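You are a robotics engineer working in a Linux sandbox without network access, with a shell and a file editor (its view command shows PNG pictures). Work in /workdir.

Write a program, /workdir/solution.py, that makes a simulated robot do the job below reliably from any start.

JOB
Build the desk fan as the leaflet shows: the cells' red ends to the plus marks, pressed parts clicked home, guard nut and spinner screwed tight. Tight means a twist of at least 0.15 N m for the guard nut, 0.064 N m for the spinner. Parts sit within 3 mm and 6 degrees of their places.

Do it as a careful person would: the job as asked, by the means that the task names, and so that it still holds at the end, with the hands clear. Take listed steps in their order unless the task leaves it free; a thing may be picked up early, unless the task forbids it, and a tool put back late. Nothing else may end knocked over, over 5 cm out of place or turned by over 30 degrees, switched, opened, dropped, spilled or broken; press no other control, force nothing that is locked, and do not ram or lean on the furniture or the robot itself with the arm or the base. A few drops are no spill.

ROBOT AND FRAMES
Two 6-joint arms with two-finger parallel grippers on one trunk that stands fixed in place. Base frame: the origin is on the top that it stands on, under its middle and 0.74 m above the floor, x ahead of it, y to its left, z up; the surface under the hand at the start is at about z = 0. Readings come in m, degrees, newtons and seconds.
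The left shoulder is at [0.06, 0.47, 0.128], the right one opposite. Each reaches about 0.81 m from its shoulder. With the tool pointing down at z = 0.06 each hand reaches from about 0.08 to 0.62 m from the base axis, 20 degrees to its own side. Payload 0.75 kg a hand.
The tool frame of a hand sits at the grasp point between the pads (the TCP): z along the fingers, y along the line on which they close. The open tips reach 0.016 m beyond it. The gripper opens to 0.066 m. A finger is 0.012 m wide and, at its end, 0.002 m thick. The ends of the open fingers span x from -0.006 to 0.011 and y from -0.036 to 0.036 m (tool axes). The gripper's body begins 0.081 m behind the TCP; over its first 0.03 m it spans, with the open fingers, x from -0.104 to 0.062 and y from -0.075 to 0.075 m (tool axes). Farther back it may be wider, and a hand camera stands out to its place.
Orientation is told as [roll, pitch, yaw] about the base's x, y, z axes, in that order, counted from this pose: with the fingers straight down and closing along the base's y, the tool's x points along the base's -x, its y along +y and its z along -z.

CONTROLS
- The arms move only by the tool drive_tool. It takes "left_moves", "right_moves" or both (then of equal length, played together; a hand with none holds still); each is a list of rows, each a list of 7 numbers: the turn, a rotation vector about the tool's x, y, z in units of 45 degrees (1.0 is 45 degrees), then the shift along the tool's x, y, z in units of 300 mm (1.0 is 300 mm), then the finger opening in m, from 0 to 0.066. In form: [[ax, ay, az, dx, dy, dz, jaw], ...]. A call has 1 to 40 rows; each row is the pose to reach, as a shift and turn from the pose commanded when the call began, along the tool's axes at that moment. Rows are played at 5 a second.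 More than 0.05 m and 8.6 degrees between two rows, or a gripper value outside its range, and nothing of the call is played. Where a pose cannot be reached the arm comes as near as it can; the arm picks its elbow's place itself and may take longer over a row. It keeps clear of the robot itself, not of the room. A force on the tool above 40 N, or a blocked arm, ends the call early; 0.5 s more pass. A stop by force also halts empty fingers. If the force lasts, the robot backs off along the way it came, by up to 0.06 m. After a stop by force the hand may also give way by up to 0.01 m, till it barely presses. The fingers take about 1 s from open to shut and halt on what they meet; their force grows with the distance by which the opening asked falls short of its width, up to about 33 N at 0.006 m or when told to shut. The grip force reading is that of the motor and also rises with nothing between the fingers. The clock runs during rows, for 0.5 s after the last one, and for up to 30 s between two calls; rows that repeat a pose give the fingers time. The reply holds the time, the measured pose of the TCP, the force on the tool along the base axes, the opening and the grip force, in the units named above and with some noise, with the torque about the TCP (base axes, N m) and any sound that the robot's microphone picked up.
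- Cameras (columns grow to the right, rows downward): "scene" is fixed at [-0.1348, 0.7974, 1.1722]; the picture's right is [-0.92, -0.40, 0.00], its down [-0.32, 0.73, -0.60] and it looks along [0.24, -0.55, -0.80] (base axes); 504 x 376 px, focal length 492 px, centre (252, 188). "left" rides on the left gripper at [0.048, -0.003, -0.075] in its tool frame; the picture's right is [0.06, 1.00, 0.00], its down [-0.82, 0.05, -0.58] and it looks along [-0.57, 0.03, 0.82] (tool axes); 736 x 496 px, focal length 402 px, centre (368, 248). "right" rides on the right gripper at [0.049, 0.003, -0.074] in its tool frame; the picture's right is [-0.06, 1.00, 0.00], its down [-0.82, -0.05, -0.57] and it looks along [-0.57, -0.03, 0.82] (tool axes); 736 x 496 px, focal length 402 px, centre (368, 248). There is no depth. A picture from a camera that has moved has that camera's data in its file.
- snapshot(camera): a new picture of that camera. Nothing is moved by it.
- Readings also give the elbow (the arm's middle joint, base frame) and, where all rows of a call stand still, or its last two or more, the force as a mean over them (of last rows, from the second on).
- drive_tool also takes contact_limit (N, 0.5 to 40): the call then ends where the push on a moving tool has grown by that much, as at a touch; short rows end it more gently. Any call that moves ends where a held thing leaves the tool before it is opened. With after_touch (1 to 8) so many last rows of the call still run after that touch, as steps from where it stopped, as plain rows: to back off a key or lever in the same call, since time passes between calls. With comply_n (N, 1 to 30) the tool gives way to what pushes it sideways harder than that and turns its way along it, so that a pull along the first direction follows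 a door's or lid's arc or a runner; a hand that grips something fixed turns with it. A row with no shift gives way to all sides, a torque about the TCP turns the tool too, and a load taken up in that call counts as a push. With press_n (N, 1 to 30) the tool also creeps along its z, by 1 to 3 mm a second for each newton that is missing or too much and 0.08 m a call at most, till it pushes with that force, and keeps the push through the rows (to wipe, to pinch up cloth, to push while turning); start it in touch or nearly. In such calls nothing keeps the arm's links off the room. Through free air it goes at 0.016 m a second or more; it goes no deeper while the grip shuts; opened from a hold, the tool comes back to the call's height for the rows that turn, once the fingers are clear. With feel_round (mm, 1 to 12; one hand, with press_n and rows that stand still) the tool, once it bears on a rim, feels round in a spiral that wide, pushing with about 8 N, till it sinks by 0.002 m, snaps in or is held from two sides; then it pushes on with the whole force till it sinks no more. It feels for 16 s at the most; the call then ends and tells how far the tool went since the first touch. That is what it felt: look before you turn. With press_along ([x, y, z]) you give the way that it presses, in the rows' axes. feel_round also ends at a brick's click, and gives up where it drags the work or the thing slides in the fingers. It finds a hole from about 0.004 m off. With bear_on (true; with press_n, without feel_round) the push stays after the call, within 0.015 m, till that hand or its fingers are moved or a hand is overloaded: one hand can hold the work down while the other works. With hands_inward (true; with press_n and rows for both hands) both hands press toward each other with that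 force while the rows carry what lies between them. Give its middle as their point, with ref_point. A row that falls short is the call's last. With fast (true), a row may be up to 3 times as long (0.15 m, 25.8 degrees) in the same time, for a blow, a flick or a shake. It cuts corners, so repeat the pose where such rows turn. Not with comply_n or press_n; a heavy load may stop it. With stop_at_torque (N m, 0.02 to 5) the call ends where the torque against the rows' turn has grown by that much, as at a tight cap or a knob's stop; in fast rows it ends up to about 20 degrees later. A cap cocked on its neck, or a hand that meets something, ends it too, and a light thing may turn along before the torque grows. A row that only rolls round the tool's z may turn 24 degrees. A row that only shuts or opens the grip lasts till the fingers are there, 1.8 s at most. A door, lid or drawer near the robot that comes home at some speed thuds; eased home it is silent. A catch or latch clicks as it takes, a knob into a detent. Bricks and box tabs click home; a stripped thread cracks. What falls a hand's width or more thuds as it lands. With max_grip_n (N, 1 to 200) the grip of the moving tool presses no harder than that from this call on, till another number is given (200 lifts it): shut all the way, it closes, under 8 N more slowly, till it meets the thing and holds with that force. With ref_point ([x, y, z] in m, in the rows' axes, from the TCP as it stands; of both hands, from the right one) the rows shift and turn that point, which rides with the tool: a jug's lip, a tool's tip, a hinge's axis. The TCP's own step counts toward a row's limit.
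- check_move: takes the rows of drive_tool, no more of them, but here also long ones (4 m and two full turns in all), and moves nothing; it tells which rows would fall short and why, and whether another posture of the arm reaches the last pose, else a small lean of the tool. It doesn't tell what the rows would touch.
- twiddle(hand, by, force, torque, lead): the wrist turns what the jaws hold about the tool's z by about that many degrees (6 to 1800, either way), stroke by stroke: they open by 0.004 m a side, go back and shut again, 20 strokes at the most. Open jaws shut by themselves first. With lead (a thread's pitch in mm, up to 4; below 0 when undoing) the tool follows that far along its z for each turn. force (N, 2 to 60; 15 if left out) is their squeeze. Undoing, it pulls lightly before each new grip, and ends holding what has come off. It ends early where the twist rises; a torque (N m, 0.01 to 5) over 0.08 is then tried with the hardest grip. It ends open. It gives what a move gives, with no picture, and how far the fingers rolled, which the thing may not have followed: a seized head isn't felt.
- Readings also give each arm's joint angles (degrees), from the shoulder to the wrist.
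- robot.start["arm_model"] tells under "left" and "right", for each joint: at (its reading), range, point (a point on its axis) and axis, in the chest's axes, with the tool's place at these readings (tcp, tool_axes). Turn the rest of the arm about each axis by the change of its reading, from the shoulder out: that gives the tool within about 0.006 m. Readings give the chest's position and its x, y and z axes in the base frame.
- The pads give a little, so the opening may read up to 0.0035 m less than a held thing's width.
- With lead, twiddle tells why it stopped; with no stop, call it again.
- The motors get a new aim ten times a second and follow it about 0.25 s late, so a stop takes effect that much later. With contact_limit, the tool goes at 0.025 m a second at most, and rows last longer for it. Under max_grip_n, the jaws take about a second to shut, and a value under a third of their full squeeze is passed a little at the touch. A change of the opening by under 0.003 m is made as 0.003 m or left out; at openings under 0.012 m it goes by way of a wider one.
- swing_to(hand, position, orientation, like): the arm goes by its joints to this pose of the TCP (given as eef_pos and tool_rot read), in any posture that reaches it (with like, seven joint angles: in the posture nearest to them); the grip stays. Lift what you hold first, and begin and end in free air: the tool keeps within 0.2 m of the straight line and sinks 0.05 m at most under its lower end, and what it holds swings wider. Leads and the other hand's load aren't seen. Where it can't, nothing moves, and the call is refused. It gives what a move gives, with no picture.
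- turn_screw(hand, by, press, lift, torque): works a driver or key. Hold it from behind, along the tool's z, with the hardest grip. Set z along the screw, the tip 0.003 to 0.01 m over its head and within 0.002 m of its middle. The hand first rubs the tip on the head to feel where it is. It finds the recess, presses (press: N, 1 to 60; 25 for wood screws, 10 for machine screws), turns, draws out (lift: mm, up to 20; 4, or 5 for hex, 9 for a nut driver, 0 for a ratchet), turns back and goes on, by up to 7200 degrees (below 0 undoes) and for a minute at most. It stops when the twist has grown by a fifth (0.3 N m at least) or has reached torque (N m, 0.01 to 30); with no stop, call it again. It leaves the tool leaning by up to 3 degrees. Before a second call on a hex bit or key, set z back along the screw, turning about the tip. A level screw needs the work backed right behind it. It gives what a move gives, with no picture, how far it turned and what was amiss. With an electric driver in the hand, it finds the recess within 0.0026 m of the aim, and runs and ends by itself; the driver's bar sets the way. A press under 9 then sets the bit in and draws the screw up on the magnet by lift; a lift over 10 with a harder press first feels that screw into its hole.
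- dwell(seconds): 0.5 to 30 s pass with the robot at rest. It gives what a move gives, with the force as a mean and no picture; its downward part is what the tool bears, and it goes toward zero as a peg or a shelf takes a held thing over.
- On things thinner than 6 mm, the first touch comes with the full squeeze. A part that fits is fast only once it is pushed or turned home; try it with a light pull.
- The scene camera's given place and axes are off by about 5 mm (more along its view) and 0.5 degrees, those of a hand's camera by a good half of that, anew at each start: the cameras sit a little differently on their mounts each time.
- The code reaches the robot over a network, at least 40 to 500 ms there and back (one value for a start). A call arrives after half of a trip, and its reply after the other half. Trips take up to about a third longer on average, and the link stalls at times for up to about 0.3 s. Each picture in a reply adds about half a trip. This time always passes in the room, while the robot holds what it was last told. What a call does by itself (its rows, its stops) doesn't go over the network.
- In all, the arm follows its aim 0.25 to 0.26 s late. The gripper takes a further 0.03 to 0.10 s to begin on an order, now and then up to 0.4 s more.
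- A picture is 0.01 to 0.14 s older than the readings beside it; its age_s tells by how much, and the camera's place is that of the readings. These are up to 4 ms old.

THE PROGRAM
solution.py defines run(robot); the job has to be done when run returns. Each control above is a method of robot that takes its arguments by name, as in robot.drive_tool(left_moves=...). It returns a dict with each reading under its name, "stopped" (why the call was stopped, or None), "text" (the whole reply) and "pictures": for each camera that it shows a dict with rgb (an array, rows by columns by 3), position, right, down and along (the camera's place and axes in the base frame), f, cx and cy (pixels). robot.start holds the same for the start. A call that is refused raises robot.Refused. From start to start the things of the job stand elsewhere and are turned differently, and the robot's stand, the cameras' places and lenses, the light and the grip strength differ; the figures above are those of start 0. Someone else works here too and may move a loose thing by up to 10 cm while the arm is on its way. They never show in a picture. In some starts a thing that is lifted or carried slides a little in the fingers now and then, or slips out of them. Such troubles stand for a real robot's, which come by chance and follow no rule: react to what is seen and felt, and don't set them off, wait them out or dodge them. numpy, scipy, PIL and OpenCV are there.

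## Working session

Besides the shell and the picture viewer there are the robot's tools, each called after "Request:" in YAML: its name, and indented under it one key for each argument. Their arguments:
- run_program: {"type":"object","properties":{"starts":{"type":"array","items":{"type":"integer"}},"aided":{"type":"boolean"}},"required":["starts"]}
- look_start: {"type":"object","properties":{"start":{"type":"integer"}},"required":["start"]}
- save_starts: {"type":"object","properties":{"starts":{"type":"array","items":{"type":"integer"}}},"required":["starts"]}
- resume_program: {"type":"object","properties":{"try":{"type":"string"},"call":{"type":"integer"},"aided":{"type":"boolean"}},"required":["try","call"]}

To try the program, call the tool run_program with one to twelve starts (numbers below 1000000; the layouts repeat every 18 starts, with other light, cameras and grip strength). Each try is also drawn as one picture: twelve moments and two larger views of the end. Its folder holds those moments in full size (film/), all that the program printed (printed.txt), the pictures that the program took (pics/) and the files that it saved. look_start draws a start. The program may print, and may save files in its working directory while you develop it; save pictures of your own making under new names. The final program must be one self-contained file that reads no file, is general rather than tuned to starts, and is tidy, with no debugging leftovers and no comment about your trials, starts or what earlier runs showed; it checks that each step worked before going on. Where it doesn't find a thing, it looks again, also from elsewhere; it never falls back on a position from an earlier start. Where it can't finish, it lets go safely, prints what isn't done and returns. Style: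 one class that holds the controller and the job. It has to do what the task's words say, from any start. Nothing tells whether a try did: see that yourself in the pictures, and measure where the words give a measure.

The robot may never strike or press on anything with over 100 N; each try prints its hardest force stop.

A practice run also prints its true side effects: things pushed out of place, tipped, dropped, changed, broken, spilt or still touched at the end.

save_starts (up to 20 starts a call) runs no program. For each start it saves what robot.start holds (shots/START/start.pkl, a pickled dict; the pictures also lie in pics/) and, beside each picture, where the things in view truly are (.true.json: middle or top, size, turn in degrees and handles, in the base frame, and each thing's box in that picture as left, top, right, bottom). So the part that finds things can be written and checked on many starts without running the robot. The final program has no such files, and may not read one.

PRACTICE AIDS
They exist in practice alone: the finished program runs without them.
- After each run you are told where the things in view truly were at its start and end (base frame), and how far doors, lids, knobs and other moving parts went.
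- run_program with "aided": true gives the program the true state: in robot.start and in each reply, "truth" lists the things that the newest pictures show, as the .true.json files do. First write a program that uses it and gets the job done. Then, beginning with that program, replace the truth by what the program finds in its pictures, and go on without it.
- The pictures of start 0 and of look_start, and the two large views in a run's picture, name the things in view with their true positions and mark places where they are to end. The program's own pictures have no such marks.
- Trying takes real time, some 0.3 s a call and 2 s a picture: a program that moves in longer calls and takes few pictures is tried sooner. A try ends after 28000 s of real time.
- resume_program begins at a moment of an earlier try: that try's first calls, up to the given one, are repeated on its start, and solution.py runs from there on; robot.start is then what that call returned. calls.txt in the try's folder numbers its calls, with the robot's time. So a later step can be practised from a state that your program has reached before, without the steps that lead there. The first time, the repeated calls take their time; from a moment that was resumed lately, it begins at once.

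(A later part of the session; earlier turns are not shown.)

```bash
cd /workdir; cat src/60_builder.py
```

```text
# ---------------------------------------------------------------- the robot and the job

STAND = np.array([disc(52, 900)]
                 + [disc(r, top, at[:2]) for at in SHOULDERS.values() for r, top in ((108, 80), (80, 190))])
# The room that is left to the leaflet until it has been seen: front, right and left.
NEAREST_LEAFLET = (385, -290, 290)
# Poses of the left tool (x, y, z, yaw, lean) that show its half of the mat; the right tool mirrors them.
VANTAGES = np.array([(170, 160, 300, 0, 15), (400, 230, 270, 45, 20), (450, 440, 300, -90, 15),
                     (540, 410, 280, -165, 20), (330, 330, 310, -135, 20), (370, 100, 310, -165, 20)])
DETOURS = np.array([(0, 0, 0, 0, 0), (-30, 30, -30, 20, -5), (-30, -10, -50, -15, 0)])
# Ways to look at a point: the tool's yaw, its lean and the pitch of the arm's plane.
OUTLOOKS = ((0, 0, 10), (90, 10, 20), (150, 0, 30), (-90, 10, 20))
# Twists by which a part may lie off its seat.
ASKEW = np.array([(0, 0, 0, 0, 0, 0), (0, 0, 7, 0, 0, 0)] + [np.r_[0, 0, 5, 0, 0, 0] + sign * size * np.eye(6)[axis]
                 for axis, size in ((0, 5), (1, 5), (3, 10), (4, 10)) for sign in (1, -1)])
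IDEAL_AXIS = np.array([240, 5])  # where both hands reach all of the fan best
STROKE = (-150, 120)  # the wrist's roll at the two ends of a screwing stroke
PINCH_GAP = 46.0  # how far the fingers open to go round a clip and its ear
NEAR_BASE = 240.0  # nearer to its shoulder, a hand may meet the arm's base
MOST_SLANTED = 118.0  # the fingers' least angle from straight up
LIFTING_REACH = 535.0  # farther from the shoulder, the foot is too heavy to lift
LOADED_ELBOW = 55.0  # with a straighter elbow, friction reads as an overload


class Setback(Exception):
    """A step went wrong; another try may put it right."""


def alike(thing, t, mm, degrees):
    """Whether the thing stands at that pose, as far as its looks tell."""
    return (norm(thing.pose[:2, 3] - t[:2, 3]) < mm
            and abs(wrap(yaw_of(thing.pose) - yaw_of(t), thing.kind.period or 1)) < degrees)


def apart(thing, other):
    """The least distance between the outlines of two things, seen from above."""
    return min(distances(a.kind.blocks, upright(a.pose), carry(upright(b.pose, -99), b.kind.rim)).min()
               for a, b in ((thing, other), (other, thing)))


def footprint(part, margin):
    """The part as something to keep away from. One that has fallen counts as round."""
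    if not (margin or fallen(part.pose)):
        return part
    bounds = np.array([disc(max(part.kind.radius, part.kind.height / 2) + margin, part.kind.height)])
    return obstacle(bounds, shift(*carry(part.pose, part.kind.shape.middle)[:2]))


def tipped(arm):
    """By how many degrees the held part has turned between the pads."""
    return tilt_of(inverse(arm.first_grip) @ arm.grip)


def in_fan(goal):
    return goal[2, 3] > 1 and tilt_of(goal) < 45


def on_its_side(part, spot):
    """The pose in which a toppled part would lie level at a spot."""
    level = spin(unit(np.cross(UP, part.pose[:3, 2])) * (90 - tilt_of(part.pose))) @ pose(part.pose[:3, :3])
    t = spot @ level @ rot_z(wrap(bearing(level[2, :2]), 90)) @ shift(*-part.kind.shape.middle)
    return raised(t, -carry(t, part.kind.shape.edges[:, :3])[:, 2].min())


def awkward(tool):
    """A mark against fingers that slant far, or that do not close on a level line."""
    return max(128 - tilt_of(tool), 0) / 2 + 30 * max(abs(tool[2, 1]) - 0.2, 0)


def parking(arm):
    return shift(280, 437 * arm.side, 200) @ DOWN


def imagined(name, t):
    return SimpleNamespace(kind=KIT[name], pose=t)


def sight_held(view, guess, sigmas, reaches):
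    """Fits the part in the hand, starting from a guess of how it lies there."""
    view.pose, view.free = view.read.copy(), False
    item = body(view.arm.part.kind.shape, view.tool @ guess)
    found = fit([(view, item)], [tie(None, item, item.pose, sigmas, inverse(guess) @ TIPS)], reaches=reaches)[0]
    found.grip, view.free = inverse(view.tool) @ item.pose, True
    return found


class FanBuilder:
    """Drives the two arms, keeps track of where every part is, and takes the leaflet's steps in their order."""

    def __init__(self, robot):
        self.robot, self.reply = robot, robot.start
        self.arms = [self.new_arm(name) for name in SHOULDERS]
        self.parts, self.fan, self.fixtures, self.walls = [], [], [], [wedge(*NEAREST_LEAFLET)]
        self.sightings, self.tried, self.lane = [], [], []
        self.area, self.site, self.last_seen = WORK_AREA, None, None
        self.clicks, self.sweeps, self.holdups, self.setbacks = 0, 0, 0, 0

    # ------------------------------------------------------------ readings and plain moves

    def new_arm(self, name):
        read, view = self.read_tool(name), make_view(self.reply["pictures"][name])
        return SimpleNamespace(name=name, side=np.sign(SHOULDERS[name][1]), aim=read, adrift=True, parked=False,
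                               mount=inverse(read) @ view.pose, balance=white_balance(view, read, WIDEST),
                               offsets=np.zeros(12), doubt=np.diag(OFFSET_SIGMAS ** 2), sag=np.zeros(6),
                               jaw=WIDEST, part=None, grip=None, first_grip=None, width=0.0)

    def call(self, control, **arguments):
        """Uses a control, and keeps count of the joints that are heard to click home or to come apart."""
        reply = getattr(self.robot, control)(**arguments)
        heard = str(reply.get("heard"))
        self.clicks += heard.count("snap") - heard.count("pop")
        if control not in ("snapshot", "check_move"):
            self.reply = reply
        return reply

    def read_tool(self, name):
        rot = Rotation.from_euler("xyz", self.reply[name + "_tool_rot"], degrees=True).as_matrix()
        return pose(rot, 1000 * np.array(self.reply[name + "_eef_pos"])) @ DOWN

    def read_joints(self, arm):
        return solve(arm.name, self.read_tool(arm.name))

    def joints(self, arm):
        return self.read_joints(arm) + arm.offsets[:6]

    def tool(self, arm):
        """Where the tool truly is."""
        return forward(arm.name, self.joints(arm))

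    def gap(self, arm):
        return 1000 * self.reply[arm.name + "_grip_width"]

    def rows(self, arm, aims):
        moves = [twist_of(inverse(arm.aim) @ aim) for aim in aims]
        return {arm.name + "_moves": [np.r_[move[3:] / 45, move[:3] / 300, arm.jaw / 1000].tolist() for move in moves]}

    def play(self, arm, aims, **options):
        """Commands one tool pose a row. False tells that the arm was stopped or fell short."""
        steps, last, longer = [], arm.aim, 3 if options.get("fast") else 1
        for aim in aims:
            move = twist_of(inverse(last) @ aim)
            count = int(np.ceil(max(norm(move[:3]) / 49, norm(move[3:]) / 8.4, 0.5) / longer))
            steps += [last @ from_twist(move * k / count) for k in range(1, count + 1)]
            last = aim
        arm.parked = False
        for first in range(0, len(steps), 40):
            reply = self.call("drive_tool", **self.rows(arm, steps[first:first + 40]), **options)
            arm.aim = steps[:first + 40][-1]
            cut = reply["stopped"] or any("as far as" in key for key in reply)
            if cut:
                self.take_command(arm)
            self.check_grip(arm, cut)
            if cut:
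                return False
        return True

    def take_command(self, arm):
        """Makes the commanded pose known again after a call that changed it by itself."""
        arm.aim, arm.adrift = forward(arm.name, dead_band(arm, self.joints(arm))[0]), True
        angles = Rotation.from_matrix((arm.aim @ DOWN)[:3, :3]).as_euler("xyz", degrees=True)
        try:
            self.call("swing_to", hand=arm.name, position=(arm.aim[:3, 3] / 1000).tolist(), orientation=angles.tolist())
        except self.robot.Refused:
            arm.aim = self.read_tool(arm.name)
        else:
            arm.adrift = False

    def check_grip(self, arm, wait=False):
        """Fingers that have closed further than the part allows have lost it."""
        if arm.part and wait:
            self.play(arm, [arm.aim] * 5)
        if arm.part and self.gap(arm) < min(0.8 * arm.width, arm.width - 1.3):
            part, arm.part = arm.part, None
            part.pose = self.tool(arm) @ arm.grip
            if part.seat is not None and norm((part.pose - self.place_of(part))[:3, 3]) < 40:
                raise Setback(f"the {part.name} slipped out of the fingers at its place")
            self.lose(part, "slipped out of the fingers")

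    def follow(self, arm, path, rest=2, free=True):
        """Takes the joints along a path, leading each by its sag and its play, and rests them there."""
        start = here = self.joints(arm)
        heading, aims = np.zeros(6), []
        middle, play = dead_band(arm, path[-1])
        for q in np.clip(path, *JOINT_ENDS + path[-1] - middle + np.outer((1, -1), play)):
            moving = np.abs(q - here) > STILL
            heading, here = np.where(moving, np.sign(q - here), heading), np.where(moving, q, here)
            middle, play = dead_band(arm, here)
            aims.append(middle + heading * play)
        if rest:
            aims += aims[-1:] * (rest - 1) + [middle + heading * play * (1, 0, 0, 1, 1, 1)]
        done = self.play(arm, [forward(arm.name, aim) for aim in aims])
        if free and not done and norm((self.tool(arm) - forward(arm.name, here))[:3, 3]) > 12:
            self.holdups += 1
            raise Setback(f"the {arm.name} arm was held up on its way")
        if free and done and rest and not arm.adrift:
            trust = ramp(np.abs(here - start).max(), -20, 15) * np.array([1, 0.25, 0.25, 1, 1, 1])
            arm.sag = np.clip(arm.sag + trust * (here - self.joints(arm)), -2, 2)
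        return done

    def glide(self, arm, goal, speed=12, rest=2, free=True):
        """Takes the tool straight to a pose."""
        start = self.tool(arm)
        count = 1 + int(norm(goal[:3, 3] - start[:3, 3]) / 15 + norm(turn_of(inverse(start) @ goal)) / 10)
        return self.follow(arm, paced(arm.name, straight(arm.name, start, goal, count), speed), rest, free)

    def rise(self, arm, by):
        tool = self.tool(arm)
        self.glide(arm, self.lifted(arm, tool, tool[2, 3] + by), speed=8 if loaded(arm) else 20)

    def miss(self, arm, goal):
        """How far the finger tips, or the part that they hold, lie from their place at the goal."""
        return ((self.tool(arm) - goal) @ (arm.grip if arm.part else TIPS))[:3, 3]

    def nearby(self, arm, goal):
        """Joints for a pose close by. Since joints start with a jerk, those that can be spared stay as they are."""
        here, exact = self.joints(arm), solve(arm.name, goal)
        return aimed(arm, goal, np.where(np.abs(exact - here) < LAZY, here, exact), [0, 1, 4])

    def creep(self, arm, goal, free=True):
        self.follow(arm, paced(arm.name, [self.joints(arm), self.nearby(arm, goal)], 12), free=free)

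    def trim(self, arm, goal, movers=(0, 4), free=True):
        """Takes up most of a small miss with the joints that move finely: the waist and those of the wrist."""
        here = self.joints(arm)
        self.follow(arm, [here + 0.8 * (aimed(arm, goal, here, list(movers)) - here)], free=free)

    def sink(self, arm, goal, within=0.5, deep=1.0):
        """Comes down on a pose in ever shorter steps."""
        for tries in range(16):
            miss, slackness = self.miss(arm, goal), 1 + max(tries - 6, 0) / 5
            if miss[2] > 4:
                self.glide(arm, raised(goal, 6 if miss[2] > 10 else 2.5))
            elif abs(miss[2]) > deep * slackness:
                self.creep(arm, raised(goal, 0.3 if miss[2] > 0 else 1))
            elif norm(miss[:2]) > within * slackness:
                self.trim(arm, goal)
            else:
                return
        raise Setback(f"the {arm.name} hand does not get to its place")

    def roll(self, arm, by, pace=24, **options):
        """Turns the wrist alone."""
        count = max(1, int(np.ceil(abs(by) / pace)))
        aims = [arm.aim @ rot_z(by * k / count) for k in range(1, count + 1)]
        return self.play(arm, aims + aims[-1:] * 3, fast=abs(by) / count > 8, **options)

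    def set_jaw(self, arm, width):
        arm.jaw = float(np.clip(width, 0, WIDEST))
        self.play(arm, [arm.aim] * 2)

    def push(self, arm, force, over=None):
        """Bears down with so many N, where the tool is or straight over a pose, and with no side load."""
        goal = self.tool(arm)
        if over is not None:
            goal = raised(over, goal[2, 3] - over[2, 3])
        q = self.nearby(arm, goal)
        (middle, play), torques = dead_band(arm, q), levers(arm, q)
        start = solve(arm.name, arm.aim)
        end = middle + play * np.sign(torques) * (np.abs(torques) > 0.05) + np.degrees(torques * force / STIFFNESS)
        return self.play(arm, [forward(arm.name, start + (end - start) * min(k / 3, 1)) for k in range(1, 6)])

    # ------------------------------------------------------------ keeping clear

    def holder(self, part):
        return next((arm for arm in self.arms if arm.part is part), None)

    def standing(self, *without):
        """The parts on the mat or in the fan, but for those named."""
        return [p for p in self.parts if not self.holder(p) and all(p is not other for other in without)]

    def loose(self, *without):
        return self.standing(*without, *self.fan)

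    def rooms(self, tool, gap, things, arm=None):
        """The least distances of a hand from the things and the room, and from the stand.

        With an arm it is on its way, with what it holds; without, the fingers go for a grip and may near the mat."""
        balls = hand_balls(gap)
        if arm and arm.part:
            points = carry(arm.grip, arm.part.kind.rim)
            balls = np.vstack([balls, np.c_[points, np.zeros(len(points))]])
        points = carry(tool, balls[:, :3])
        rooms = [distances(thing.kind.blocks, thing.pose, points) for thing in things]
        rooms += [(planes[:, :3] @ points.T + planes[:, 3:]).max(0) for planes in self.walls]
        rooms += [points[:, 2] if arm else np.where(balls[:, 3] < 20, np.inf, points[:, 2])]
        return (np.array([np.min(rooms, axis=0), distances(STAND, np.eye(4), points)]) - balls[:, 3]).min(1)

    def clearance(self, tool, gap, things, arm=None):
        return self.rooms(tool, gap, things, arm).min()

    def lifted(self, arm, tool, level):
        """The pose raised to a level, and drawn toward the shoulder as far as it takes to keep the elbow bent."""
        high = raised(tool, max(level - tool[2, 3], 0))
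        inward = unit(np.r_[SHOULDERS[arm.name][:2] - tool[:2, 3], 0])
        carrying = arm.part and arm.part.seat is None
        bend = min(solve(arm.name, tool)[2] - 1, LOADED_ELBOW) if carrying else 0
        for pull in range(0, 200, 5):
            if solve(arm.name, shift(*pull * inward) @ high)[2] > max(bend, JOINT_RANGE[0, 2]):
< truncated lines 299-324 >
...lf.way(arm, self.tool(arm), goal)
        if worth < -10 or self.holdups % 2:
            out, back = self.way(arm, self.tool(arm), parking(arm)), self.way(arm, parking(arm), goal)
            if min(out[0], back[0]) > worth + 4 - 10 * (self.holdups % 2):
                legs = out[1] + back[1]
        self.follow(arm, [q for leg in legs for q in paced(arm.name, leg, 15 if loaded(arm) else 35)], rest)

    def meets_itself(self, arm, tool, gap):
        """Whether the robot tells that the hand, so far open, would meet its own base on coming down to the pose."""
        if from_base(arm, tool) > NEAR_BASE:
            return False
        self.park(arm)
        if arm.jaw != gap:
            self.set_jaw(arm, gap)
            self.park(arm)
        closer = shift(*6 * unit((SHOULDERS[arm.name] - tool[:3, 3]) * (1, 1, 0))) @ tool
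        down = [solve(arm.name, raised(closer, up)) - arm.offsets[:6] for up in range(72, -4, -15)]
        here = self.read_joints(arm)
        over = np.r_[down[0][0], here[1:5], down[0][5]]
        way = [(here + over) / 2, over] + down
        return "body" in self.call("check_move", **self.rows(arm, [forward(arm.name, q) for q in way]))["text"]

    def park(self, arm):
        if not arm.parked:
            self.travel(arm, parking(arm), rest=0, alone=False)
            arm.parked = True

    # ------------------------------------------------------------ looking

    def look(self, arm):
        view = make_view(self.call("snapshot", camera=arm.name)["pictures"][arm.name], arm.balance)
        view.arm, view.joints, view.gap = arm, self.read_joints(arm), self.gap(arm)
        return self.orient(view)

    def orient(self, view):
        """Gives the view the camera's pose as the present calibration has it."""
        arm = view.arm
        view.tool, view.read = forward(arm.name, view.joints + arm.offsets[:6]), camera_of(arm, view.joints)
        slopes = np.c_[joint_twists(arm.name, view.joints + arm.offsets[:6], view.read), np.eye(6)]
        view.sigmas = np.sqrt(np.diag(slopes @ arm.doubt @ slopes.T) + (1.5 * SIGHT_SIGMAS) ** 2)
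        view.pose = view.read.copy()
        view.mask = finger_mask(view, view.tool, view.gap)
        return view

    def look_from(self, arm, tools):
        """A view from the first of these poses that is within reach and clear, as a list of one or none."""
        for tool in tools:
            if slack(arm, tool) > 0 and self.clearance(tool, WIDEST, self.standing(), arm) > 22:
                arm.jaw = arm.jaw if arm.part else WIDEST
                self.travel(arm, tool)
                return [self.look(arm)]
        return []

    def look_round(self, arm, point, standoff):
        """Views of a point from one side after the other."""
        plane = rot_z(bearing(point - SHOULDERS[arm.name]))
        for yaw, lean, pitch in OUTLOOKS:
            tools = [plane @ rot_y(-pitch - more) @ rot_z(arm.side * yaw) @ DOWN @ rot_y(lean)
                     for more in (0, 10, 20, 30, -10, -20, -30, -40)]
            ahead = carry(arm.mount, standoff * unit((0, -0.2, 1)))
            yield from self.look_from(arm, [shift(*point - carry(tool, ahead)) @ tool for tool in tools])

    def sweep(self, arm, detour):
        """Views of the arm's half of the mat."""
        views = []
        for vantage in VANTAGES:
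            views += self.look_from(arm, [shift(x, arm.side * y, z) @ rot_z(arm.side * yaw) @ DOWN @ rot_y(lean)
                                          for x, y, z, yaw, lean in (vantage + detour, vantage)])
        return views

    def free_arms(self, point):
        """The arms that hold nothing, the one nearer to the point first."""
        return sorted((arm for arm in self.arms if not arm.part), key=lambda arm: norm(point - SHOULDERS[arm.name]))

    def sight(self, view, thing, reach=0):
        """Fits a thing that stands on the mat to the view, within so many pixels of where it is believed to be."""
        item, others = body(thing.kind.shape, thing.pose), screens(self.standing(thing))
        if reach:
            slide(view, item, others, reach)
        return settle(view, thing.kind, item, others)

    def sight_fingers(self, view):
        """Finds the camera's place in the hand from the fingers in the picture."""
        view.mask, view.pose = None, view.read.copy()
        item = body(fingers_shape(view.gap), view.tool, free=False)
        pixels, _ = best_shift(view, item, [], 36)
        view.pose = view.pose @ shift(*-pixels / 4)
        found = fit([(view, item)], [tie(None, view, view.read, OFFSET_SIGMAS[6:])], reaches=(16, 10, 6, 3))[0]
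        if found.share > 0.7:
            self.sightings.append(sighting(found.samples, 0.2 * SIGHT_SIGMAS))
        self.orient(view)

    def note(self, part, finds):
        """Keeps what the fits tell of the part's place, for calibrating."""
        for found in finds:
            if found.sighting and part.pose[2, 3] < 1:
                found.sighting.spot = part.spot
                self.sightings.append(found.sighting)

    def recalibrate(self, views=()):
        calibrate(self.arms, self.sightings)
        for part in self.loose():
            if any(s.spot is part.spot for s in self.sightings):
                part.pose = upright(part.spot.pose)
        for view in views:
            self.orient(view)

    def missing(self, names=KIT):
        return [name for name in names if sum(p.name == name for p in self.parts) < KIT[name].count]

    def add(self, name, t):
        self.parts.append(SimpleNamespace(name=name, kind=KIT[name], pose=t, spot=SimpleNamespace(pose=t),
                                          seat=None, rise=0.0, stuck=False))
        return self.parts[-1]

    def take_stock(self, views, names):
        """Adds the parts of the named kinds that the views agree on, and calibrates on them."""
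        reach = 8 + 18 * max((view.sigmas[3:].max() for view in views), default=0)
        finds = []
        for find in (f for view in views for f in hunt(view, names, self.standing(), self.area)):
            if not any(f.kind is find.kind and alike(f, find.pose, 4, 8) for f in finds):
                find.views = [view for view in views if shown_share(view, find) > 0.5]
                find.checks = [self.sight(view, find, reach) for view in find.views]
                find.support = sum(check.score or -0.15 * (check.count > 60) for check in find.checks)
                finds.append(find)
        for find in sorted(finds, key=lambda f: -f.support):
            sort = find.kind
            if find.support > 0.3 and self.missing([sort.name]) and all(
                    distance(p, [find.pose[:3, 3]]) > 0.5 * sort.core for p in self.loose()):
                cradled = sort.name == "cell" and np.mean(
                    [mat_beside(view, check.pose) for view, check in zip(find.views, find.checks) if check.good]) < 0.4
                self.note(self.add(sort.name, upright(find.pose, CRADLE * cradled)), find.checks)
        self.recalibrate(views)

    def lose(self, part, why):
        self.parts = [p for p in self.parts if p is not part]
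        self.fan = [p for p in self.fan if p is not part]
        middle = carry(part.pose, part.kind.shape.middle)
        drop = min([middle[2]] + [distance(p, [middle]) for p in self.fan])
        self.last_seen = middle - UP * max(drop - part.kind.shape.middle[2], 0)
        self.area = np.array([np.minimum(WORK_AREA[0], middle[:2] - 120), np.maximum(WORK_AREA[1], middle[:2] + 120)])
        raise Setback(f"the {part.name} {why}")

    def suspected(self, views, name):
        return list(suspects(views, KIT[name], self.standing() + self.fixtures, self.area, self.last_seen)[:2])

    def look_for(self, point, standoff):
        """Looks round a point for the parts that are missing, however they may lie. Returns the views."""
        views = list(self.look_round(self.free_arms(point)[0], point, standoff))
        parts = self.standing()
        finds = {name: find_lying(views, KIT[name], self.suspected(views, name) + [point], parts, self.fixtures)
                 for name in self.missing() if len(views) > 1}
        finds = {name: t for name, t in finds.items() if t is not None}
        self.take_stock(views, self.missing([name for name in KIT if name not in finds or hardly_fallen(finds[name])]))
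        for name in self.missing(finds):
            self.add(name, upright(finds[name]) if hardly_fallen(finds[name]) else finds[name])
        return views

    def search(self, standoff):
        """Looks for the parts that are missing: first round the place where one was lost, then everywhere."""
        for arm in [None] + self.free_arms(self.last_seen):
            if arm is None:
                views = self.look_for(self.last_seen, standoff)
            else:
                views = self.sweep(arm, DETOURS[self.sweeps % len(DETOURS)])
                self.take_stock(views, self.missing())
            for name in self.missing():
                for point in self.suspected(views, name):
                    if self.missing([name]):
                        self.look_for(point, 200 + KIT[name].radius)
            if not self.missing():
                return
        self.sweeps += 1
        raise Setback("not found: " + ", ".join(self.missing()))

    def locate(self, arm, part, reach=0):
        """Measures from close by where a part is, and tells whether that is still where it was."""
        view = self.look(arm)
        if part.seat is not None:
            return bool(self.sight_fan(view, part))
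        for pixels, looser in ((reach, 0), (80, 0), (80, 3)):
            view.sigmas[2] += looser
            found = self.sight(view, part, pixels)
            if found.good:
                break
        else:
            self.lose(part, "is not where it was")
        turned = right_way_up([view], part.kind, found.pose)
        if fallen(turned):
            part.pose = turned
            return turned is found.pose
        stayed = alike(part, found.pose, 12, 8)
        part.pose = found.pose if part.kind.period else shift(*found.pose[:3, 3]) @ rot_z(yaw_of(part.pose))
        part.spot = SimpleNamespace(pose=part.pose)
        return stayed

    def measure_grip(self, view, again=True):
        """Finds how the part lies in the hand. It may have slid between the pads, or turned about them."""
        arm = view.arm
        found = sight_held(view, arm.grip, (1.5, 0.3, 1.5, 1, 2, 1.5), (12, 8, 5, 3))
        steady = (0.25, 0.25, 0.12, 0.5, 0.3, 0.5) if again else (1.0, 0.3, 1.5, 0.5, 0.3, 1.5)
        unmoved = sight_held(view, arm.grip, steady, (6, 3) if again else (12, 8, 5, 3))
        found = unmoved if unmoved.share > found.share - 0.08 else found
        for spread in (1, 2):
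            if found.share < 0.65:
                slips = [TIPS @ from_twist(spread * np.array([x, 0, z, 0, turn, 0])) @ inverse(TIPS)
                         for x, z, turn in product((-5, 0, 5), (0, 3, 6), (-12, 0, 12))]
                others = [sight_held(view, slip @ arm.grip, (3, 0.5, 3, 5, 8, 5), (16, 10, 6, 3)) for slip in slips]
                found = max([found] + [f for f in others if f.count > 25 and f.share > max(found.share + 0.1, 0.62)],
                            key=lambda f: f.share)
        if found.share < 0.5:
            raise Setback(f"the {arm.part.name} is not seen in the hand")
        grip = found.grip @ rot_z(0 if arm.part.kind.period else -yaw_of(inverse(arm.grip) @ found.grip))
        arm.grip = inverse(view.tool) @ keyed(view, arm.part.kind, view.tool @ grip)
        return found

    def fitted(self, name):
        return [p for p in self.fan if p.name == name]

    def place_of(self, part):
        """The part's place in the fan, going by the part that carries it."""
        parent = self.fitted(part.kind.parent)[0]
        return upright(parent.pose @ inverse(parent.seat) @ part.seat, part.seat[2, 3])

    def sight_fan(self, view, doubtful=None):
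        """Fits the fan as far as it is built, and moves it to where the hand sees it. False if it is not there.

        A doubtful part is left free to be off its place; the fit of that part is returned."""
        arm, view.pose = view.arm, view.read.copy()
        parts = self.fan + [doubtful] * (doubtful is not None and all(p is not doubtful for p in self.fan))
        bodies = [body(p.kind.built, p.pose) for p in parts]
        ties = [tie(None, view, view.read, view.sigmas),
                tie(None, bodies[0], upright(parts[0].pose), (1, 1, 0.3, 0.1, 0.1, 1.5))]
        for part, item in zip(parts[1:], bodies[1:]):
            carrier = [p.name for p in parts].index(part.kind.parent)
            play = (0.15,) * 6 if part.kind.clicks else (0.5, 0.5, 0.5, 0.4, 0.4, 0.8)
            if part is doubtful:
                play = (3, 3, 2, 3, 3, 6)
            ties.append(tie(bodies[carrier], item, inverse(parts[carrier].seat) @ raised(part.seat, part.rise), play))
        held = [body(arm.part.kind.shape, view.tool @ arm.grip, free=False, grow=1.0)] if arm.part else []
        finds = fit([(view, item) for item in bodies], ties, held, (14, 9, 5, 3), most=350)
        sure = [found for found, part in zip(finds, parts) if part is not doubtful]
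        if sum(found.count * (found.share - 0.42) for found in sure) < 15:
            return False
        for part, item in zip(parts, bodies):
            part.pose = view.read @ inverse(view.pose) @ item.pose
        return next((found for found, part in zip(finds, parts) if part is doubtful), finds[0])

    def watch_fan(self, view, doubtful=None):
        """Sights the fan before the hand goes to it. If it has moved, it is looked for and the step begins anew."""
        found = self.sight_fan(view, doubtful)
        if not found:
            self.find_fan()
            raise Setback("the fan had moved")
        return found

    def find_fan(self):
        """Looks for the fan from the side, in case it has slid or turned."""
        foot = self.fan[0]
        middle = carry(foot.pose, (0, 15, 40))
        for arm in self.free_arms(middle):
            for view in self.look_round(arm, middle, 250):
                before, guesses = [p.pose for p in self.fan], []
                for yaw in range(-72, 73, 6):
                    item = body(foot.kind.shape, foot.pose @ on_axis(0) @ rot_z(yaw) @ inverse(on_axis(0)))
                    guesses.append((slide(view, item, [], 170), item.pose))
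                for _, guess in sorted(guesses, key=lambda g: -g[0])[:2]:
                    for part in self.fan:
                        part.pose = guess @ raised(part.seat, part.rise)
                    found = self.sight_fan(view)
                    if found and found.share > 0.6 and found.count > 100:
                        return
                for part, t in zip(self.fan, before):
                    part.pose = t
        raise Setback("the fan is not seen")
```

```bash
cd /workdir; cat src/70_job.py
```

```text
    # ------------------------------------------------------------ picking up and setting down

    def round_about(self, part):
        """What the hand has to keep clear of while it takes the part: not what the part lies on."""
        near, middle = 40 if part.pose[2, 3] > 1 else 0, carry(part.pose, part.kind.shape.middle)
        fixtures = [f for f in self.fixtures if distance(f, [middle * (1, 1, 0)]) > near]
        fan = [p for p in self.fan if part.seat is None and distance(p, [middle]) > 5]
        return fixtures + fan + self.loose(part)

    def appraise(self, arm, part, hold, lean, things):
        """How good a grip is, with the fingers leaning about the line on which they close. None if it is no good."""
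        pivot = raised(hold.tips, hold.lift * abs(np.sin(np.radians(lean))))
        grasp = pivot @ rot_y(lean) @ shift(z=hold.depth) @ inverse(TIPS)
        tool = part.pose @ grasp
        reach = min(slack(arm, tool), slack(arm, raised(tool, 30)))
        if reach < 0 or tilt_of(tool) < MOST_SLANTED or awkward(tool) > max(9, 2 * self.setbacks):
            return None
        gaps = np.minimum(hold.width + np.array([20, 12, 7] if part.seat is None else [part.kind.opening]), WIDEST)
        room, gap = max((min(self.clearance(tool, gap, things), (gap - hold.width) / 2), gap) for gap in gaps)
        key = (arm.name, id(hold), lean)
        q = solve(arm.name, tool)
        flaws = 4 * max(self.tried.count(key) - 1, 0) + max(LOADED_ELBOW - q[2], 0) / 2 * (part.name == "foot")
        flaws += awkward(tool)
        score = min(room, 8) + min(reach, 12) / 2 - abs(q[5]) / 100 - hold.cost - flaws
        return SimpleNamespace(score=score, easy=min(room, reach) > 3 and not flaws, key=key, arm=arm, width=hold.width,
                               grasp=grasp, gap=gap) if room > 1.5 else None

    def placing(self, arm, part, grip, goal):
        """Of the turns in which a part, held thus, fits a goal, the one that suits the arm best. None if none does.

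        A plan keeps more to spare than is needed once the part is in the hand."""
        spare, options = -2 * (arm.part is part), []
        things = self.fixtures + (self.loose(part) if in_fan(goal) else self.standing(part))
        gap = min(part.kind.grips[0].width + part.kind.opening, WIDEST)
        for turn in part.kind.turns:
            tool = goal @ rot_z(turn) @ inverse(grip)
            reach = min(slack(arm, raised(tool, up)) for up in (0, part.kind.entry + 25))
            if (reach > spare and tilt_of(tool) > MOST_SLANTED + 5 * spare
                    and self.clearance(tool, gap, things) > 1 + spare):
                room = self.clearance(raised(tool, 8), gap, self.fan if in_fan(goal) else things)
                roll = abs(solve(arm.name, tool)[5])
                options.append((min(reach, 12) + min(room, 6) - roll / 60 - awkward(tool), turn))
        return rot_z(max(options)[1]) if options else None

    def choose(self, part, goals):
        """The best hand and grip to take the part to one of the goals, with the fingers steep at both ends."""
        things, chosen, ideal = self.round_about(part), [], (tilt_of(part.pose) + tilt_of(goals[0])) / 2
        holds = part.kind.grips + (part.kind.rescues if part.seat is None and fallen(part.pose) else [])
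        for most in sorted(range(0, 150, 10), key=lambda most: abs(most - ideal))[:2 if in_fan(goals[0]) else 5]:
            plans = [self.appraise(arm, part, hold, lean, things)
                     for arm in self.free_arms(part.pose[:3, 3]) for hold in holds for lean in {most, -most}]
            for plan in sorted(filter(None, plans), key=lambda plan: -plan.score):
                if (any(self.placing(plan.arm, part, inverse(plan.grasp), goal) is not None for goal in goals)
                        and not self.meets_itself(plan.arm, part.pose @ plan.grasp, plan.gap)):
                    plan.score -= abs(most - ideal) / 4
                    chosen.append(plan)
                    break
            if chosen and chosen[-1].easy:
                break
        return max(chosen, key=lambda plan: plan.score, default=None)

    def take(self, part, goals):
        """Picks the part up so that it can be brought to one of the goals. Returns the arm; None if no grip serves."""
        if self.holder(part):
            return self.holder(part)
        plan = goals and self.choose(part, goals)
        if not plan:
            return None
        self.tried.append(plan.key)
        arm, tool = plan.arm, part.pose @ plan.grasp
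        arm.jaw = WIDEST if from_base(arm, tool) > NEAR_BASE else plan.gap
        self.travel(arm, self.lifted(arm, tool, tool[2, 3] + 60))
        stayed = self.locate(arm, part, 40)
        if stayed:
            arm.jaw = plan.gap
            over = np.clip(part.kind.height + 8 - (plan.grasp @ TIPS)[2, 3], 15, 22)
            self.glide(arm, raised(part.pose @ plan.grasp, over), speed=20)
            stayed = self.locate(arm, part)
        if not stayed:
            raise Setback(f"the {part.name} has moved")
        self.sink(arm, part.pose @ plan.grasp)
        grip = inverse(self.tool(arm)) @ part.pose
        grip[1, 3] = inverse(plan.grasp)[1, 3]
        self.set_jaw(arm, 0)
        self.play(arm, [arm.aim] * 2)
        if not max(plan.width - 4, 1) < self.gap(arm) < plan.width + 2:
            self.set_jaw(arm, plan.gap)
            raise Setback(f"the fingers have not got hold of the {part.name}")
        arm.part, arm.grip, arm.first_grip, arm.width, part.stuck = part, grip, grip, self.gap(arm), False
        if loaded(arm) and self.lane:
            self.glide(arm, shift(*(self.lane[-1] - self.lane[0])[:2, 3], 1) @ self.tool(arm), speed=8, free=False)
        self.rise(arm, 35)
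        self.measure_grip(self.look(arm), again=False)
        return arm

    def let_go(self, arm, part):
        self.push(arm, 0)
        arm.part = None
        self.set_jaw(arm, self.gap(arm) + part.kind.opening)
        self.rise(arm, 45)

    def set_down(self, arm, goals):
        """Stands the held part on the mat, at the first of the goals that the arm can serve.

        A part that has swung between the pads swings back as it meets the mat."""
        def grip():
            return arm.first_grip if tipped(arm) > 12 else arm.grip

        part = arm.part
        turns = ((goal, self.placing(arm, part, grip(), goal)) for goal in goals)
        goal = next((goal @ turn for goal, turn in turns if turn is not None), None)
        if goal is None:
            raise Setback(f"there is no place to set the {part.name} down")
        self.travel(arm, raised(goal, 25) @ inverse(grip()))
        with suppress(Setback):
            self.measure_grip(self.look(arm))
            self.sink(arm, raised(goal, 2) @ inverse(grip()), within=1.0)
        if arm.part is None:
            raise Setback(f"the {part.name} slipped out of the fingers")
        self.glide(arm, raised(goal, -1.5) @ inverse(grip()), free=False)
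        part.pose, part.seat = self.tool(arm) @ grip(), None
        part.pose = part.pose if fallen(goal) else upright(part.pose)
        self.let_go(arm, part)
        self.locate(arm, part, 30)

    def hinders(self, thing, site, margin=0):
        """Whether a part would lie in the foot's way or under it, or too near the guards when its turn comes."""
        guard, names = imagined("back guard", site @ on_axis(0)), list(KIT)
        if any(apart(thing, imagined("foot", t)) < 8 + margin for t in self.lane[1:]):
            return True
        if norm((thing.pose - site)[:2, 3]) > thing.kind.radius + 190:
            return False
        if names.index(thing.kind.name) > names.index("back guard") and (
                apart(thing, guard) < 12 + margin or distance(guard, [thing.pose[:3, 3]]) < 58 + margin):
            return True
        return apart(thing, imagined("foot", site)) < 22 + margin

    def free_spots(self, part, away_from=None):
        """Some clear places for the part, near it and in easy reach. After a holdup, those far ahead come first."""
        here, spots = part.pose[:2, 3], []
        others = [footprint(p, 40 * (p is away_from)) for p in self.standing(part)] + self.fixtures
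        places = [np.array([x, y]) for x in range(120, 521, 20) for y in range(-420, 421, 20)]
        for at in sorted(places, key=lambda at: norm(at - here)):
            spot = imagined(part.name, shift(*at) @ rot_z(yaw_of(part.pose) + 50 * len(spots)))
            rim = carry(spot.pose, spot.kind.rim)
            if (240 < min(norm(at - shoulder[:2]) for shoulder in SHOULDERS.values()) < 500
                    and all(norm(at - other[:2, 3]) > 30 for other in spots)
                    and distances(STAND, np.eye(4), rim).min() > 75
                    and all((planes[:, :3] @ rim.T + planes[:, 3:]).max(0).min() > 40 for planes in self.walls)
                    and not self.hinders(spot, self.site, 12) and all(apart(spot, other) > 28 for other in others)):
                spots.append(spot.pose)
                if len(spots) == 10:
                    break
        return sorted(spots, key=lambda spot: -spot[0, 3]) if self.holdups else spots

    def shoves(self, part, points):
        """Strokes of shut fingers that slide a part clear of what it lies against: (worth, arm, start, end, move)."""
        middle, things = carry(part.pose, part.kind.shape.middle), self.standing(part) + self.fixtures
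        square = yaw_of(self.fan[0].pose if self.fan else part.pose)
        for heading in range(0, 360, 5):
            course = shift(*middle[:2], min(middle[2], 9)) @ rot_z(square + heading)
            moves = np.outer(range(0, 131, 10), course[:3, 0])
            rooms = np.min([[distance(thing, points + move) for thing in things] for move in moves], axis=1)
            far = np.argmax(rooms > max(rooms[0] + 10, 22))
            if far and rooms[:far].min() > min(rooms[0], 3) - 1:
                stops = carry(inverse(course), points)[:, 0].min() + np.linspace(-12, 10 * far, 5)
                for arm, aside, turn in product(self.free_arms(middle), (0, -4, 4), range(0, 360, 90)):
                    tools = [course @ shift(x, aside) @ rot_z(turn) @ DOWN @ inverse(TIPS) for x in stops]
                    if min(slack(arm, tool) for tool in tools) > 3:
                        room = min(self.clearance(tool, 0, things) for tool in tools)
                        if room > 1:
                            yield min(room, 5) - far / 4 - abs(aside) / 3, arm, tools[0], tools[-1], moves[far]

    def make_room(self, part):
        """Frees a part that is hemmed in: it is pushed clear, or else its nearest neighbour is taken away."""
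        points = carry(part.pose, part.kind.shape.edges[::3, :3])
        shoves = list(self.shoves(part, points)) if points[:, 2].min() < 6 and part.name != "foot" else []
        if shoves:
            _, arm, start, end, move = max(shoves, key=lambda shove: shove[0])
            arm.jaw = 0.0
            self.travel(arm, raised(start, 45))
            self.sink(arm, start, within=1.0)
            self.glide(arm, end, speed=8, free=False)
            part.pose = shift(*move) @ part.pose
            self.lose(part, "had to be pushed clear")
        rooms = [(distance(p, points) - p.kind.height / 2, p) for p in self.loose(part)]
        room, neighbour = min(rooms, key=lambda option: option[0], default=(np.inf, None))
        if room < 25 and neighbour.name != "foot":
            self.relocate(neighbour, away_from=part)

    def relocate(self, part, away_from=None):
        """Takes the foot to the site, and any other part to a clear place. Failing that, it goes back where it stood.

        A toppled part that cannot be stood up from where it lies is first laid down at a better place."""
        spots = [self.site] if part.name == "foot" else self.free_spots(part, away_from)
        sideways = [on_its_side(part, spot) for spot in spots if tilt_of(part.pose) > 45]
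        arm = self.take(part, spots) or self.take(part, sideways)
        if not arm:
            if not away_from:
                self.make_room(part)
            if fallen(part.pose) and self.setbacks % 2:
                self.lose(part, "cannot be gripped as it seems to lie")
            raise Setback(f"the {part.name} cannot be moved")
        self.set_down(arm, spots + sideways + [part.pose] * (not in_fan(part.pose)))
        if fallen(part.pose):
            raise Setback(f"the {part.name} lies on its side")

    # ------------------------------------------------------------ joining

    def line_up(self, arm):
        """Measures the part in the hand and the fan under it, in one picture."""
        view = self.look(arm)
        self.measure_grip(view)
        self.watch_fan(view)

    def over_place(self, arm, up):
        """The tool's pose that has the held part so high over its place, and there clear of its spring."""
        return self.place_of(arm.part) @ shift(arm.part.kind.spring * (up > 0), 0, up) @ inverse(arm.grip)

    def height(self, arm):
        """How far the held part is over its seat. One held by a thin wall pries the fingers open as it stays behind."""
        pried = max(self.gap(arm) - arm.width - 0.2, 0) if arm.width < 6 else 0
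        return self.miss(arm, self.over_place(arm, 0))[2] + 6 * pried

    def check_level(self, arm):
        if tipped(arm) > 3 + 2 * len(self.tried):
            raise Setback(f"the {arm.part.name} has tipped in the fingers")

    def approach(self, arm, seat):
        """Brings the held part to just over its seat. Since it hides much of the fan, the first look is from aside."""
        self.check_level(arm)
        part, entry = arm.part, arm.part.kind.entry
        part.seat, turn = seat, self.placing(arm, part, arm.grip, self.fan[0].pose @ seat)
        if turn is None:
            raise Setback(f"the {part.name} cannot reach its place as it is held")
        part.seat = seat @ turn
        aside = [self.over_place(arm, entry + 45) @ shift(25, y) for y in (70, -70)]
        for view in self.look_from(arm, sorted(aside, key=lambda tool: from_base(arm, tool))):
            self.watch_fan(view)
        self.travel(arm, self.over_place(arm, entry + 22))
        self.line_up(arm)
        self.sink(arm, self.over_place(arm, entry + 8), within=1.0, deep=2.0)
        self.line_up(arm)
        self.check_level(arm)
        self.sink(arm, self.over_place(arm, entry + 2))

    def lower(self, arm):
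        """Works the held part down toward its seat, until it is there or gets no further."""
        clicks, lowest, stalls = self.clicks, self.height(arm), 0
        while self.clicks == clicks and lowest > 1.5 and stalls < 3:
            goal = self.over_place(arm, max(self.height(arm) - 4 - stalls, 0.5))
            self.creep(arm, goal, free=False)
            if norm(self.miss(arm, goal)[:2]) > 0.7:
                self.trim(arm, goal, free=False)
            lowest, stalls = (self.height(arm), 0) if self.height(arm) < lowest - 0.8 else (lowest, stalls + 1)
< truncated lines 256-306 >
... and -4 < miss[2] < 2.2 and level and square:
                    return True
                askew.append(part.pose)
                if len(askew) == 2:
                    break
        if not askew:
            self.lose(part, "is not in its place")
        part.pose = askew[-1]
        return False

    def verify(self, arm, part):
        """A part that does not sit at its place is no longer counted to the fan."""
        if not self.seated(arm, part) or part.stuck:
            self.fan = [p for p in self.fan if p is not part]
            raise Setback(f"the {part.name} sits askew")

    def twist(self, arm):
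        """The torque in N m that holds the wrist back, its own friction included."""
        return -self.read_tool(arm.name)[:3, 2] @ self.reply[arm.name + "_moment"]

    def nudge(self, arm):
        self.roll(arm, 3)
        return self.twist(arm)

    def screw_grip(self, arm, part):
        """The upright tool on the part's axis, its wrist turned back for a stroke."""
        tool = raised(self.place_of(part), part.rise + part.kind.grips[0].tips[2, 3] + TIPS[2, 3]) @ DOWN
        return tool @ rot_z(STROKE[0] - solve(arm.name, tool)[5])

    def stroke(self, arm, part, friction):
        """Turns the gripped part as far as the wrist goes, and tells whether it has come tight.

        Pressing down keeps the foot from turning along."""
        needed = friction + part.kind.thread[1]
        while self.read_joints(arm)[5] < STROKE[1] - 5:
            self.push(arm, 6)
            free = self.roll(arm, STROKE[1] - self.read_joints(arm)[5], pace=8, stop_at_torque=0.04)
            if free and self.twist(arm) < friction + 0.05:
                break
            self.push(arm, 9)
            twists = [0.0]
            while len(twists) < 9 or (twists[-1] > needed - 0.05 and self.read_joints(arm)[5] < JOINT_RANGE[1, 5]):
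                twists.append(self.nudge(arm))
                if min(twists[-2:]) > needed:
                    return True
        return False

    def screw(self, part):
        """Turns a threaded part down, stroke by stroke, until it is tight on its seat."""
        arm = max(self.free_arms(part.pose[:3, 3]),
                  key=lambda arm: slack(arm, self.screw_grip(arm, part)) - 5 * arm.parked)
        wide, friction = part.kind.grips[0].width + part.kind.opening - 1, None
        arm.jaw = wide
        self.travel(arm, raised(self.screw_grip(arm, part), 25))
        for _ in range(14):
            if self.watch_fan(self.look(arm), part).share > 0.6:
                part.rise = max((part.rise + part.pose[2, 3] - self.fitted("pod")[0].pose[2, 3]
                                 + self.fitted("pod")[0].seat[2, 3] - part.seat[2, 3]) / 2, 0)
            self.sink(arm, self.screw_grip(arm, part))
            self.set_jaw(arm, 0)
            self.push(arm, 3)
            if abs(self.gap(arm) + 1.5 - part.kind.grips[0].width) > 3:
                self.set_jaw(arm, wide)
                self.verify(arm, part)
                raise Setback(f"the fingers have not got hold of the {part.name}")
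            if friction is None:
                self.push(arm, 9)
                friction = min(np.median([self.nudge(arm) for _ in range(5)]), 0.15)
            tight = self.stroke(arm, part, friction)
            part.rise = max(part.rise - (self.read_joints(arm)[5] - STROKE[0]) / 360 * part.kind.thread[0], 0)
            self.push(arm, 0)
            self.set_jaw(arm, wide)
            self.glide(arm, raised(self.tool(arm), 5), free=False)
            if tight:
                break
            self.roll(arm, STROKE[0] - self.read_joints(arm)[5])
        else:
            raise Setback(f"the {part.name} does not come tight")
        part.rise = 0.0
        self.rise(arm, 40)
        self.verify(arm, part)

    def clicks_due(self):
        return sum(part.kind.clicks for part in self.fan) - self.clicks

    def press(self, part):
        """Presses on a part with the finger tips until nothing is left to click home, or it is felt to be stuck."""
        def tool(arm, up=0):
            top = raised(self.place_of(part), part.kind.top[1] + up) @ rot_z(part.kind.top[2])
            facing = wrap(bearing(top[:3, 3] - SHOULDERS[arm.name]) - yaw_of(top))
            return top @ rot_z(180 * (abs(facing) > 90) if part.kind.period else facing) @ DOWN @ inverse(TIPS)

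        arm = max(self.arms, key=lambda arm: min(slack(arm, tool(arm, 25)), 10) - arm.parked)
        arm.jaw = part.kind.top[0]
        self.travel(arm, tool(arm, 25))
        self.watch_fan(self.look(arm))
        self.sink(arm, tool(arm, 3 + 1.5 * part.rise))
        self.creep(arm, tool(arm, part.rise - 0.5), free=False)
        lowest = np.inf
        for force in np.arange(4, 19 if part.kind.spring else 32, 4.5):
            if self.clicks_due() <= 0 or not self.push(arm, force, tool(arm)):
                break
            lowest = min(lowest, self.miss(arm, tool(arm))[2])
        part.stuck = self.clicks_due() > 0 and part.kind.clicks and lowest > 3
        self.push(arm, 0)
        self.rise(arm, 30)
        part.rise = 0.0

    def stances(self, clip):
        """The level poses, seen from the clip's place, with one finger tip over the clip and one under its ear."""
        place, guard = self.place_of(clip), self.fitted("back guard")[0]
        things = self.loose() + self.fixtures
        for arm, heading, flip in product(self.arms, range(0, 360, 5), (90, -90)):
            stance = shift(z=3) @ rot_z(heading) @ rot_y(90) @ rot_z(flip) @ shift(z=1.5) @ inverse(TIPS)
            tools = [place @ stance @ shift(z=-back) for back in (0, 50)]
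            reach = min(slack(arm, tool, LEVEL_RANGE) for tool in tools)
            if reach > 0:
                balls = hand_balls(PINCH_GAP)
                flat = carry(tools[0], balls[:, :3]) * (1, 1, 0)
                beside = (distances(guard.kind.blocks[:1], guard.pose, flat) - balls[:, 3]).min()
                room = min(self.clearance(tool, PINCH_GAP, things) for tool in tools)
                yield min(reach, 10) + 4 * min(beside, 5) + min(room, 30), arm, stance

    def pinch(self, clip):
        """Squeezes a clip home between the fingers. A push from above would lever the pod out or tip the fan."""
        stances = list(self.stances(clip))
        if not stances:
            raise Setback("no hand reaches the clip from the side")
        _, arm, stance = max(stances, key=lambda option: option[0])

        def tool(back):
            return self.place_of(clip) @ stance @ shift(z=-back)

        arm.jaw = PINCH_GAP
        self.travel(arm, tool(50))
        for back in (20, 0):
            self.watch_fan(self.look(arm))
            self.glide(arm, tool(back))
            for _ in range(6):
                if norm(self.miss(arm, tool(back))) > 0.7:
                    self.trim(arm, tool(back), movers=(0, 3, 4))
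        self.set_jaw(arm, 0)
        self.play(arm, [arm.aim] * 3)
        self.set_jaw(arm, PINCH_GAP)
        self.glide(arm, tool(50), speed=20)
        clip.rise = 0.0

    def make_fast(self):
        """Presses the newest part home, and whatever may have come apart, until every click has been heard."""
        newest = self.fan[-1]
        axial = [p for p in self.fan[1:] if norm((p.seat - on_axis(0))[:2, 3]) < 1][-1:]
        for part in [newest] + [p for p in axial + self.fitted("clip") if p is not newest]:
            if self.clicks_due() > 0:
                (self.pinch if part.name == "clip" else self.press)(part)
        if self.clicks_due() > 0:
            self.verify(self.free_arms(newest.pose[:3, 3])[0], newest)
        self.clicks += self.clicks_due()

    # ------------------------------------------------------------ the steps

    def survey(self):
        """Finds the parts, the leaflet and what else is on the mat, and calibrates the arms on the way."""
        sweeps = [self.sweep(arm, DETOURS[self.sweeps % len(DETOURS)]) for arm in self.arms]
        views, self.sweeps = sweeps[0] + sweeps[1], self.sweeps + 1
        for view in sweeps[0][:2] + sweeps[1][:2]:
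            self.sight_fingers(view)
        self.recalibrate(views)
        for names in (["foot"], ["back guard", "front guard", "propeller"], ["pod", "yoke", "lid", "cell", "cap"],
                      ["nut", "spinner", "knob", "clip"]):
            self.take_stock(views, self.missing(names))
        if self.missing():
            raise Setback("not found: " + ", ".join(self.missing()))
        bare, covered = np.any([read_mat(view, self.parts) for view in views], axis=0)
        self.fixtures, leaflet = find_fixtures(covered & ~bare), find_leaflet(covered & ~bare)
        if leaflet:
            self.walls = [wedge(*leaflet), np.array([[-1, 0, 0, leaflet[0] + 185]])]

    def choose_site(self):
        """Where to build: in reach of both hands, with the guards' ears pointing ahead, and with little in the way."""
        options = []
        for x, y, yaw in product(range(220, 291, 10), range(-30, 41, 5), (180, 0)):
            site = shift(x, y) @ rot_z(yaw) @ inverse(on_axis(0))
            far = max(norm(shoulder[:2] - (x, y)) for shoulder in SHOULDERS.values())
            if far < 532:
                room = min([apart(imagined("foot", site), fixture) for fixture in self.fixtures] + [8])
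                moves = sum(1 + p.kind.radius / 30 for p in self.parts if p.name != "foot" and self.hinders(p, site))
                options.append((moves - 3 * room + norm(IDEAL_AXIS - (x, y)) / 25 + (yaw == 0), site))
        return min(options, key=lambda option: option[0])[1]

    def find_lane(self, foot):
        """The poses through which the foot slides toward the site for as long as it is too far out to be lifted."""
        lane, step = [foot.pose], shift(*10 * unit(((self.site - foot.pose) @ on_axis(0))[:3, 3]))
        while (min(from_base(arm, lane[-1] @ on_axis(0)) for arm in self.arms) > LIFTING_REACH and len(lane) < 20
               and all(apart(imagined("foot", step @ lane[-1]), fixture) > 4 for fixture in self.fixtures)):
            lane.append(step @ lane[-1])
        return lane * (len(lane) > 1)

    def place_foot(self):
        """Clears the site, stands the foot on it, and calibrates both arms closely there."""
        foot = next(p for p in self.parts if p.name == "foot")
        if self.site is None:
            self.site = self.choose_site()
        if self.fan:
            self.fan, foot.pose, foot.spot = [], upright(foot.pose), SimpleNamespace(pose=upright(foot.pose))
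            for part in self.parts:
                part.seat = None
        self.lane = self.find_lane(foot)
        for part in sorted(self.parts, key=lambda part: not self.holder(part)):
            if self.holder(part) or (part is not foot and (fallen(part.pose) or self.hinders(part, self.site))):
                self.relocate(part)
        if not alike(foot, self.site, 8, 6):
            self.relocate(foot)
        if not alike(foot, self.site, 15, 10):
            raise Setback("the foot has not got to the site")
        for arm in sorted(self.arms, key=lambda arm: arm.parked):
            finds = [self.sight(view, foot, 40) for view in self.look_round(arm, foot.pose[:3, 3], 190)]
            if sum(found.good and alike(foot, found.pose, 8, 3) for found in finds) < 2:
                self.lose(foot, "is not on the site")
            self.note(foot, finds)
        self.recalibrate()
        foot.seat, self.lane = np.eye(4), []
        self.fan.append(foot)

    def fetch(self, name, seat):
        """Brings a part of that kind to the seat. One that a setback has left askew or in the hand is gripped anew."""
        goal = self.fan[0].pose @ seat
        part = min((p for p in self.parts if p.name == name and all(p is not q for q in self.fan)),
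                   key=lambda p: norm((p.pose - goal)[:2, 3]) * (not self.holder(p)))
        if part.seat is None and part.kind.period == 360 and alike(part, goal, 4, 5) and not self.holder(part):
            part.seat, part.rise = seat, part.kind.perch
        left_there = part.seat is not None and not (self.holder(part) or part.stuck)
        if left_there and self.seated(self.free_arms(goal[:3, 3])[0], part):
            self.fan.append(part)
            return
        if self.holder(part) or part.seat is not None or fallen(part.pose) or not self.take(part, [goal]):
            self.relocate(part)
        arm = self.take(part, [goal])
        if arm is None:
            raise Setback(f"no grip takes the {name} to its place")
        self.approach(arm, seat)
        self.insert(arm)

    def install(self, name, index):
        """Fits a part and makes it fast. A bare foot that has been moved goes back to the site first."""
        if len(self.fan) < 2 and not (self.fan and alike(self.fan[0], self.site, 18, 12)):
            self.place_foot()
        if len(self.fitted(name)) <= index:
            self.fetch(name, KIT[name].seats[index])
        if KIT[name].thread:
            self.screw(self.fan[-1])
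        self.make_fast()

    def recover(self):
        """Gets the hands clear after a setback, and finds what has been lost."""
        for arm in self.arms:
            if not arm.parked and self.tool(arm)[2, 3] < 210:
                if not arm.part:
                    self.set_jaw(arm, self.gap(arm) + 6)
                with suppress(Setback):
                    self.rise(arm, 30)
        if self.last_seen is not None and self.missing():
            self.search(300 if self.setbacks % 2 else 200)

    def persist(self, label, step, *arguments):
        """Tries a step until it has worked, and tells whether it has."""
        self.tried, self.holdups, self.setbacks, last_sweep = [], 0, 0, self.sweeps + len(DETOURS)
        while self.setbacks < 14 and self.sweeps < last_sweep:
            try:
                if self.setbacks:
                    self.recover()
                step(*arguments)
                return True
            except Exception as trouble:  # whatever it was, the hands have yet to be cleared
                print(f"Trouble with {label}: {trouble}.")
                self.setbacks += 1
        return False

    def stand_down(self, arm):
        """Sets down what the hand may still hold, and takes the arm well away from the fan."""
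        for _ in range(3):
            with suppress(Exception):
                if arm.part:
                    self.relocate(arm.part)
                self.park(arm)

    def build(self):
        steps = [("finding the parts", self.survey), ("placing the foot", self.place_foot)]
        steps += [(f"fitting the {'second ' * index}{name}", self.install, name, index)
                  for name, sort in KIT.items() for index in range(len(sort.seats))]
        while steps and self.persist(*steps[0]):
            steps.pop(0)
        for arm in self.arms:
            self.stand_down(arm)
        print("Not done: " + ", ".join(step[0] for step in steps) + "." if steps else "The fan is built.")
```

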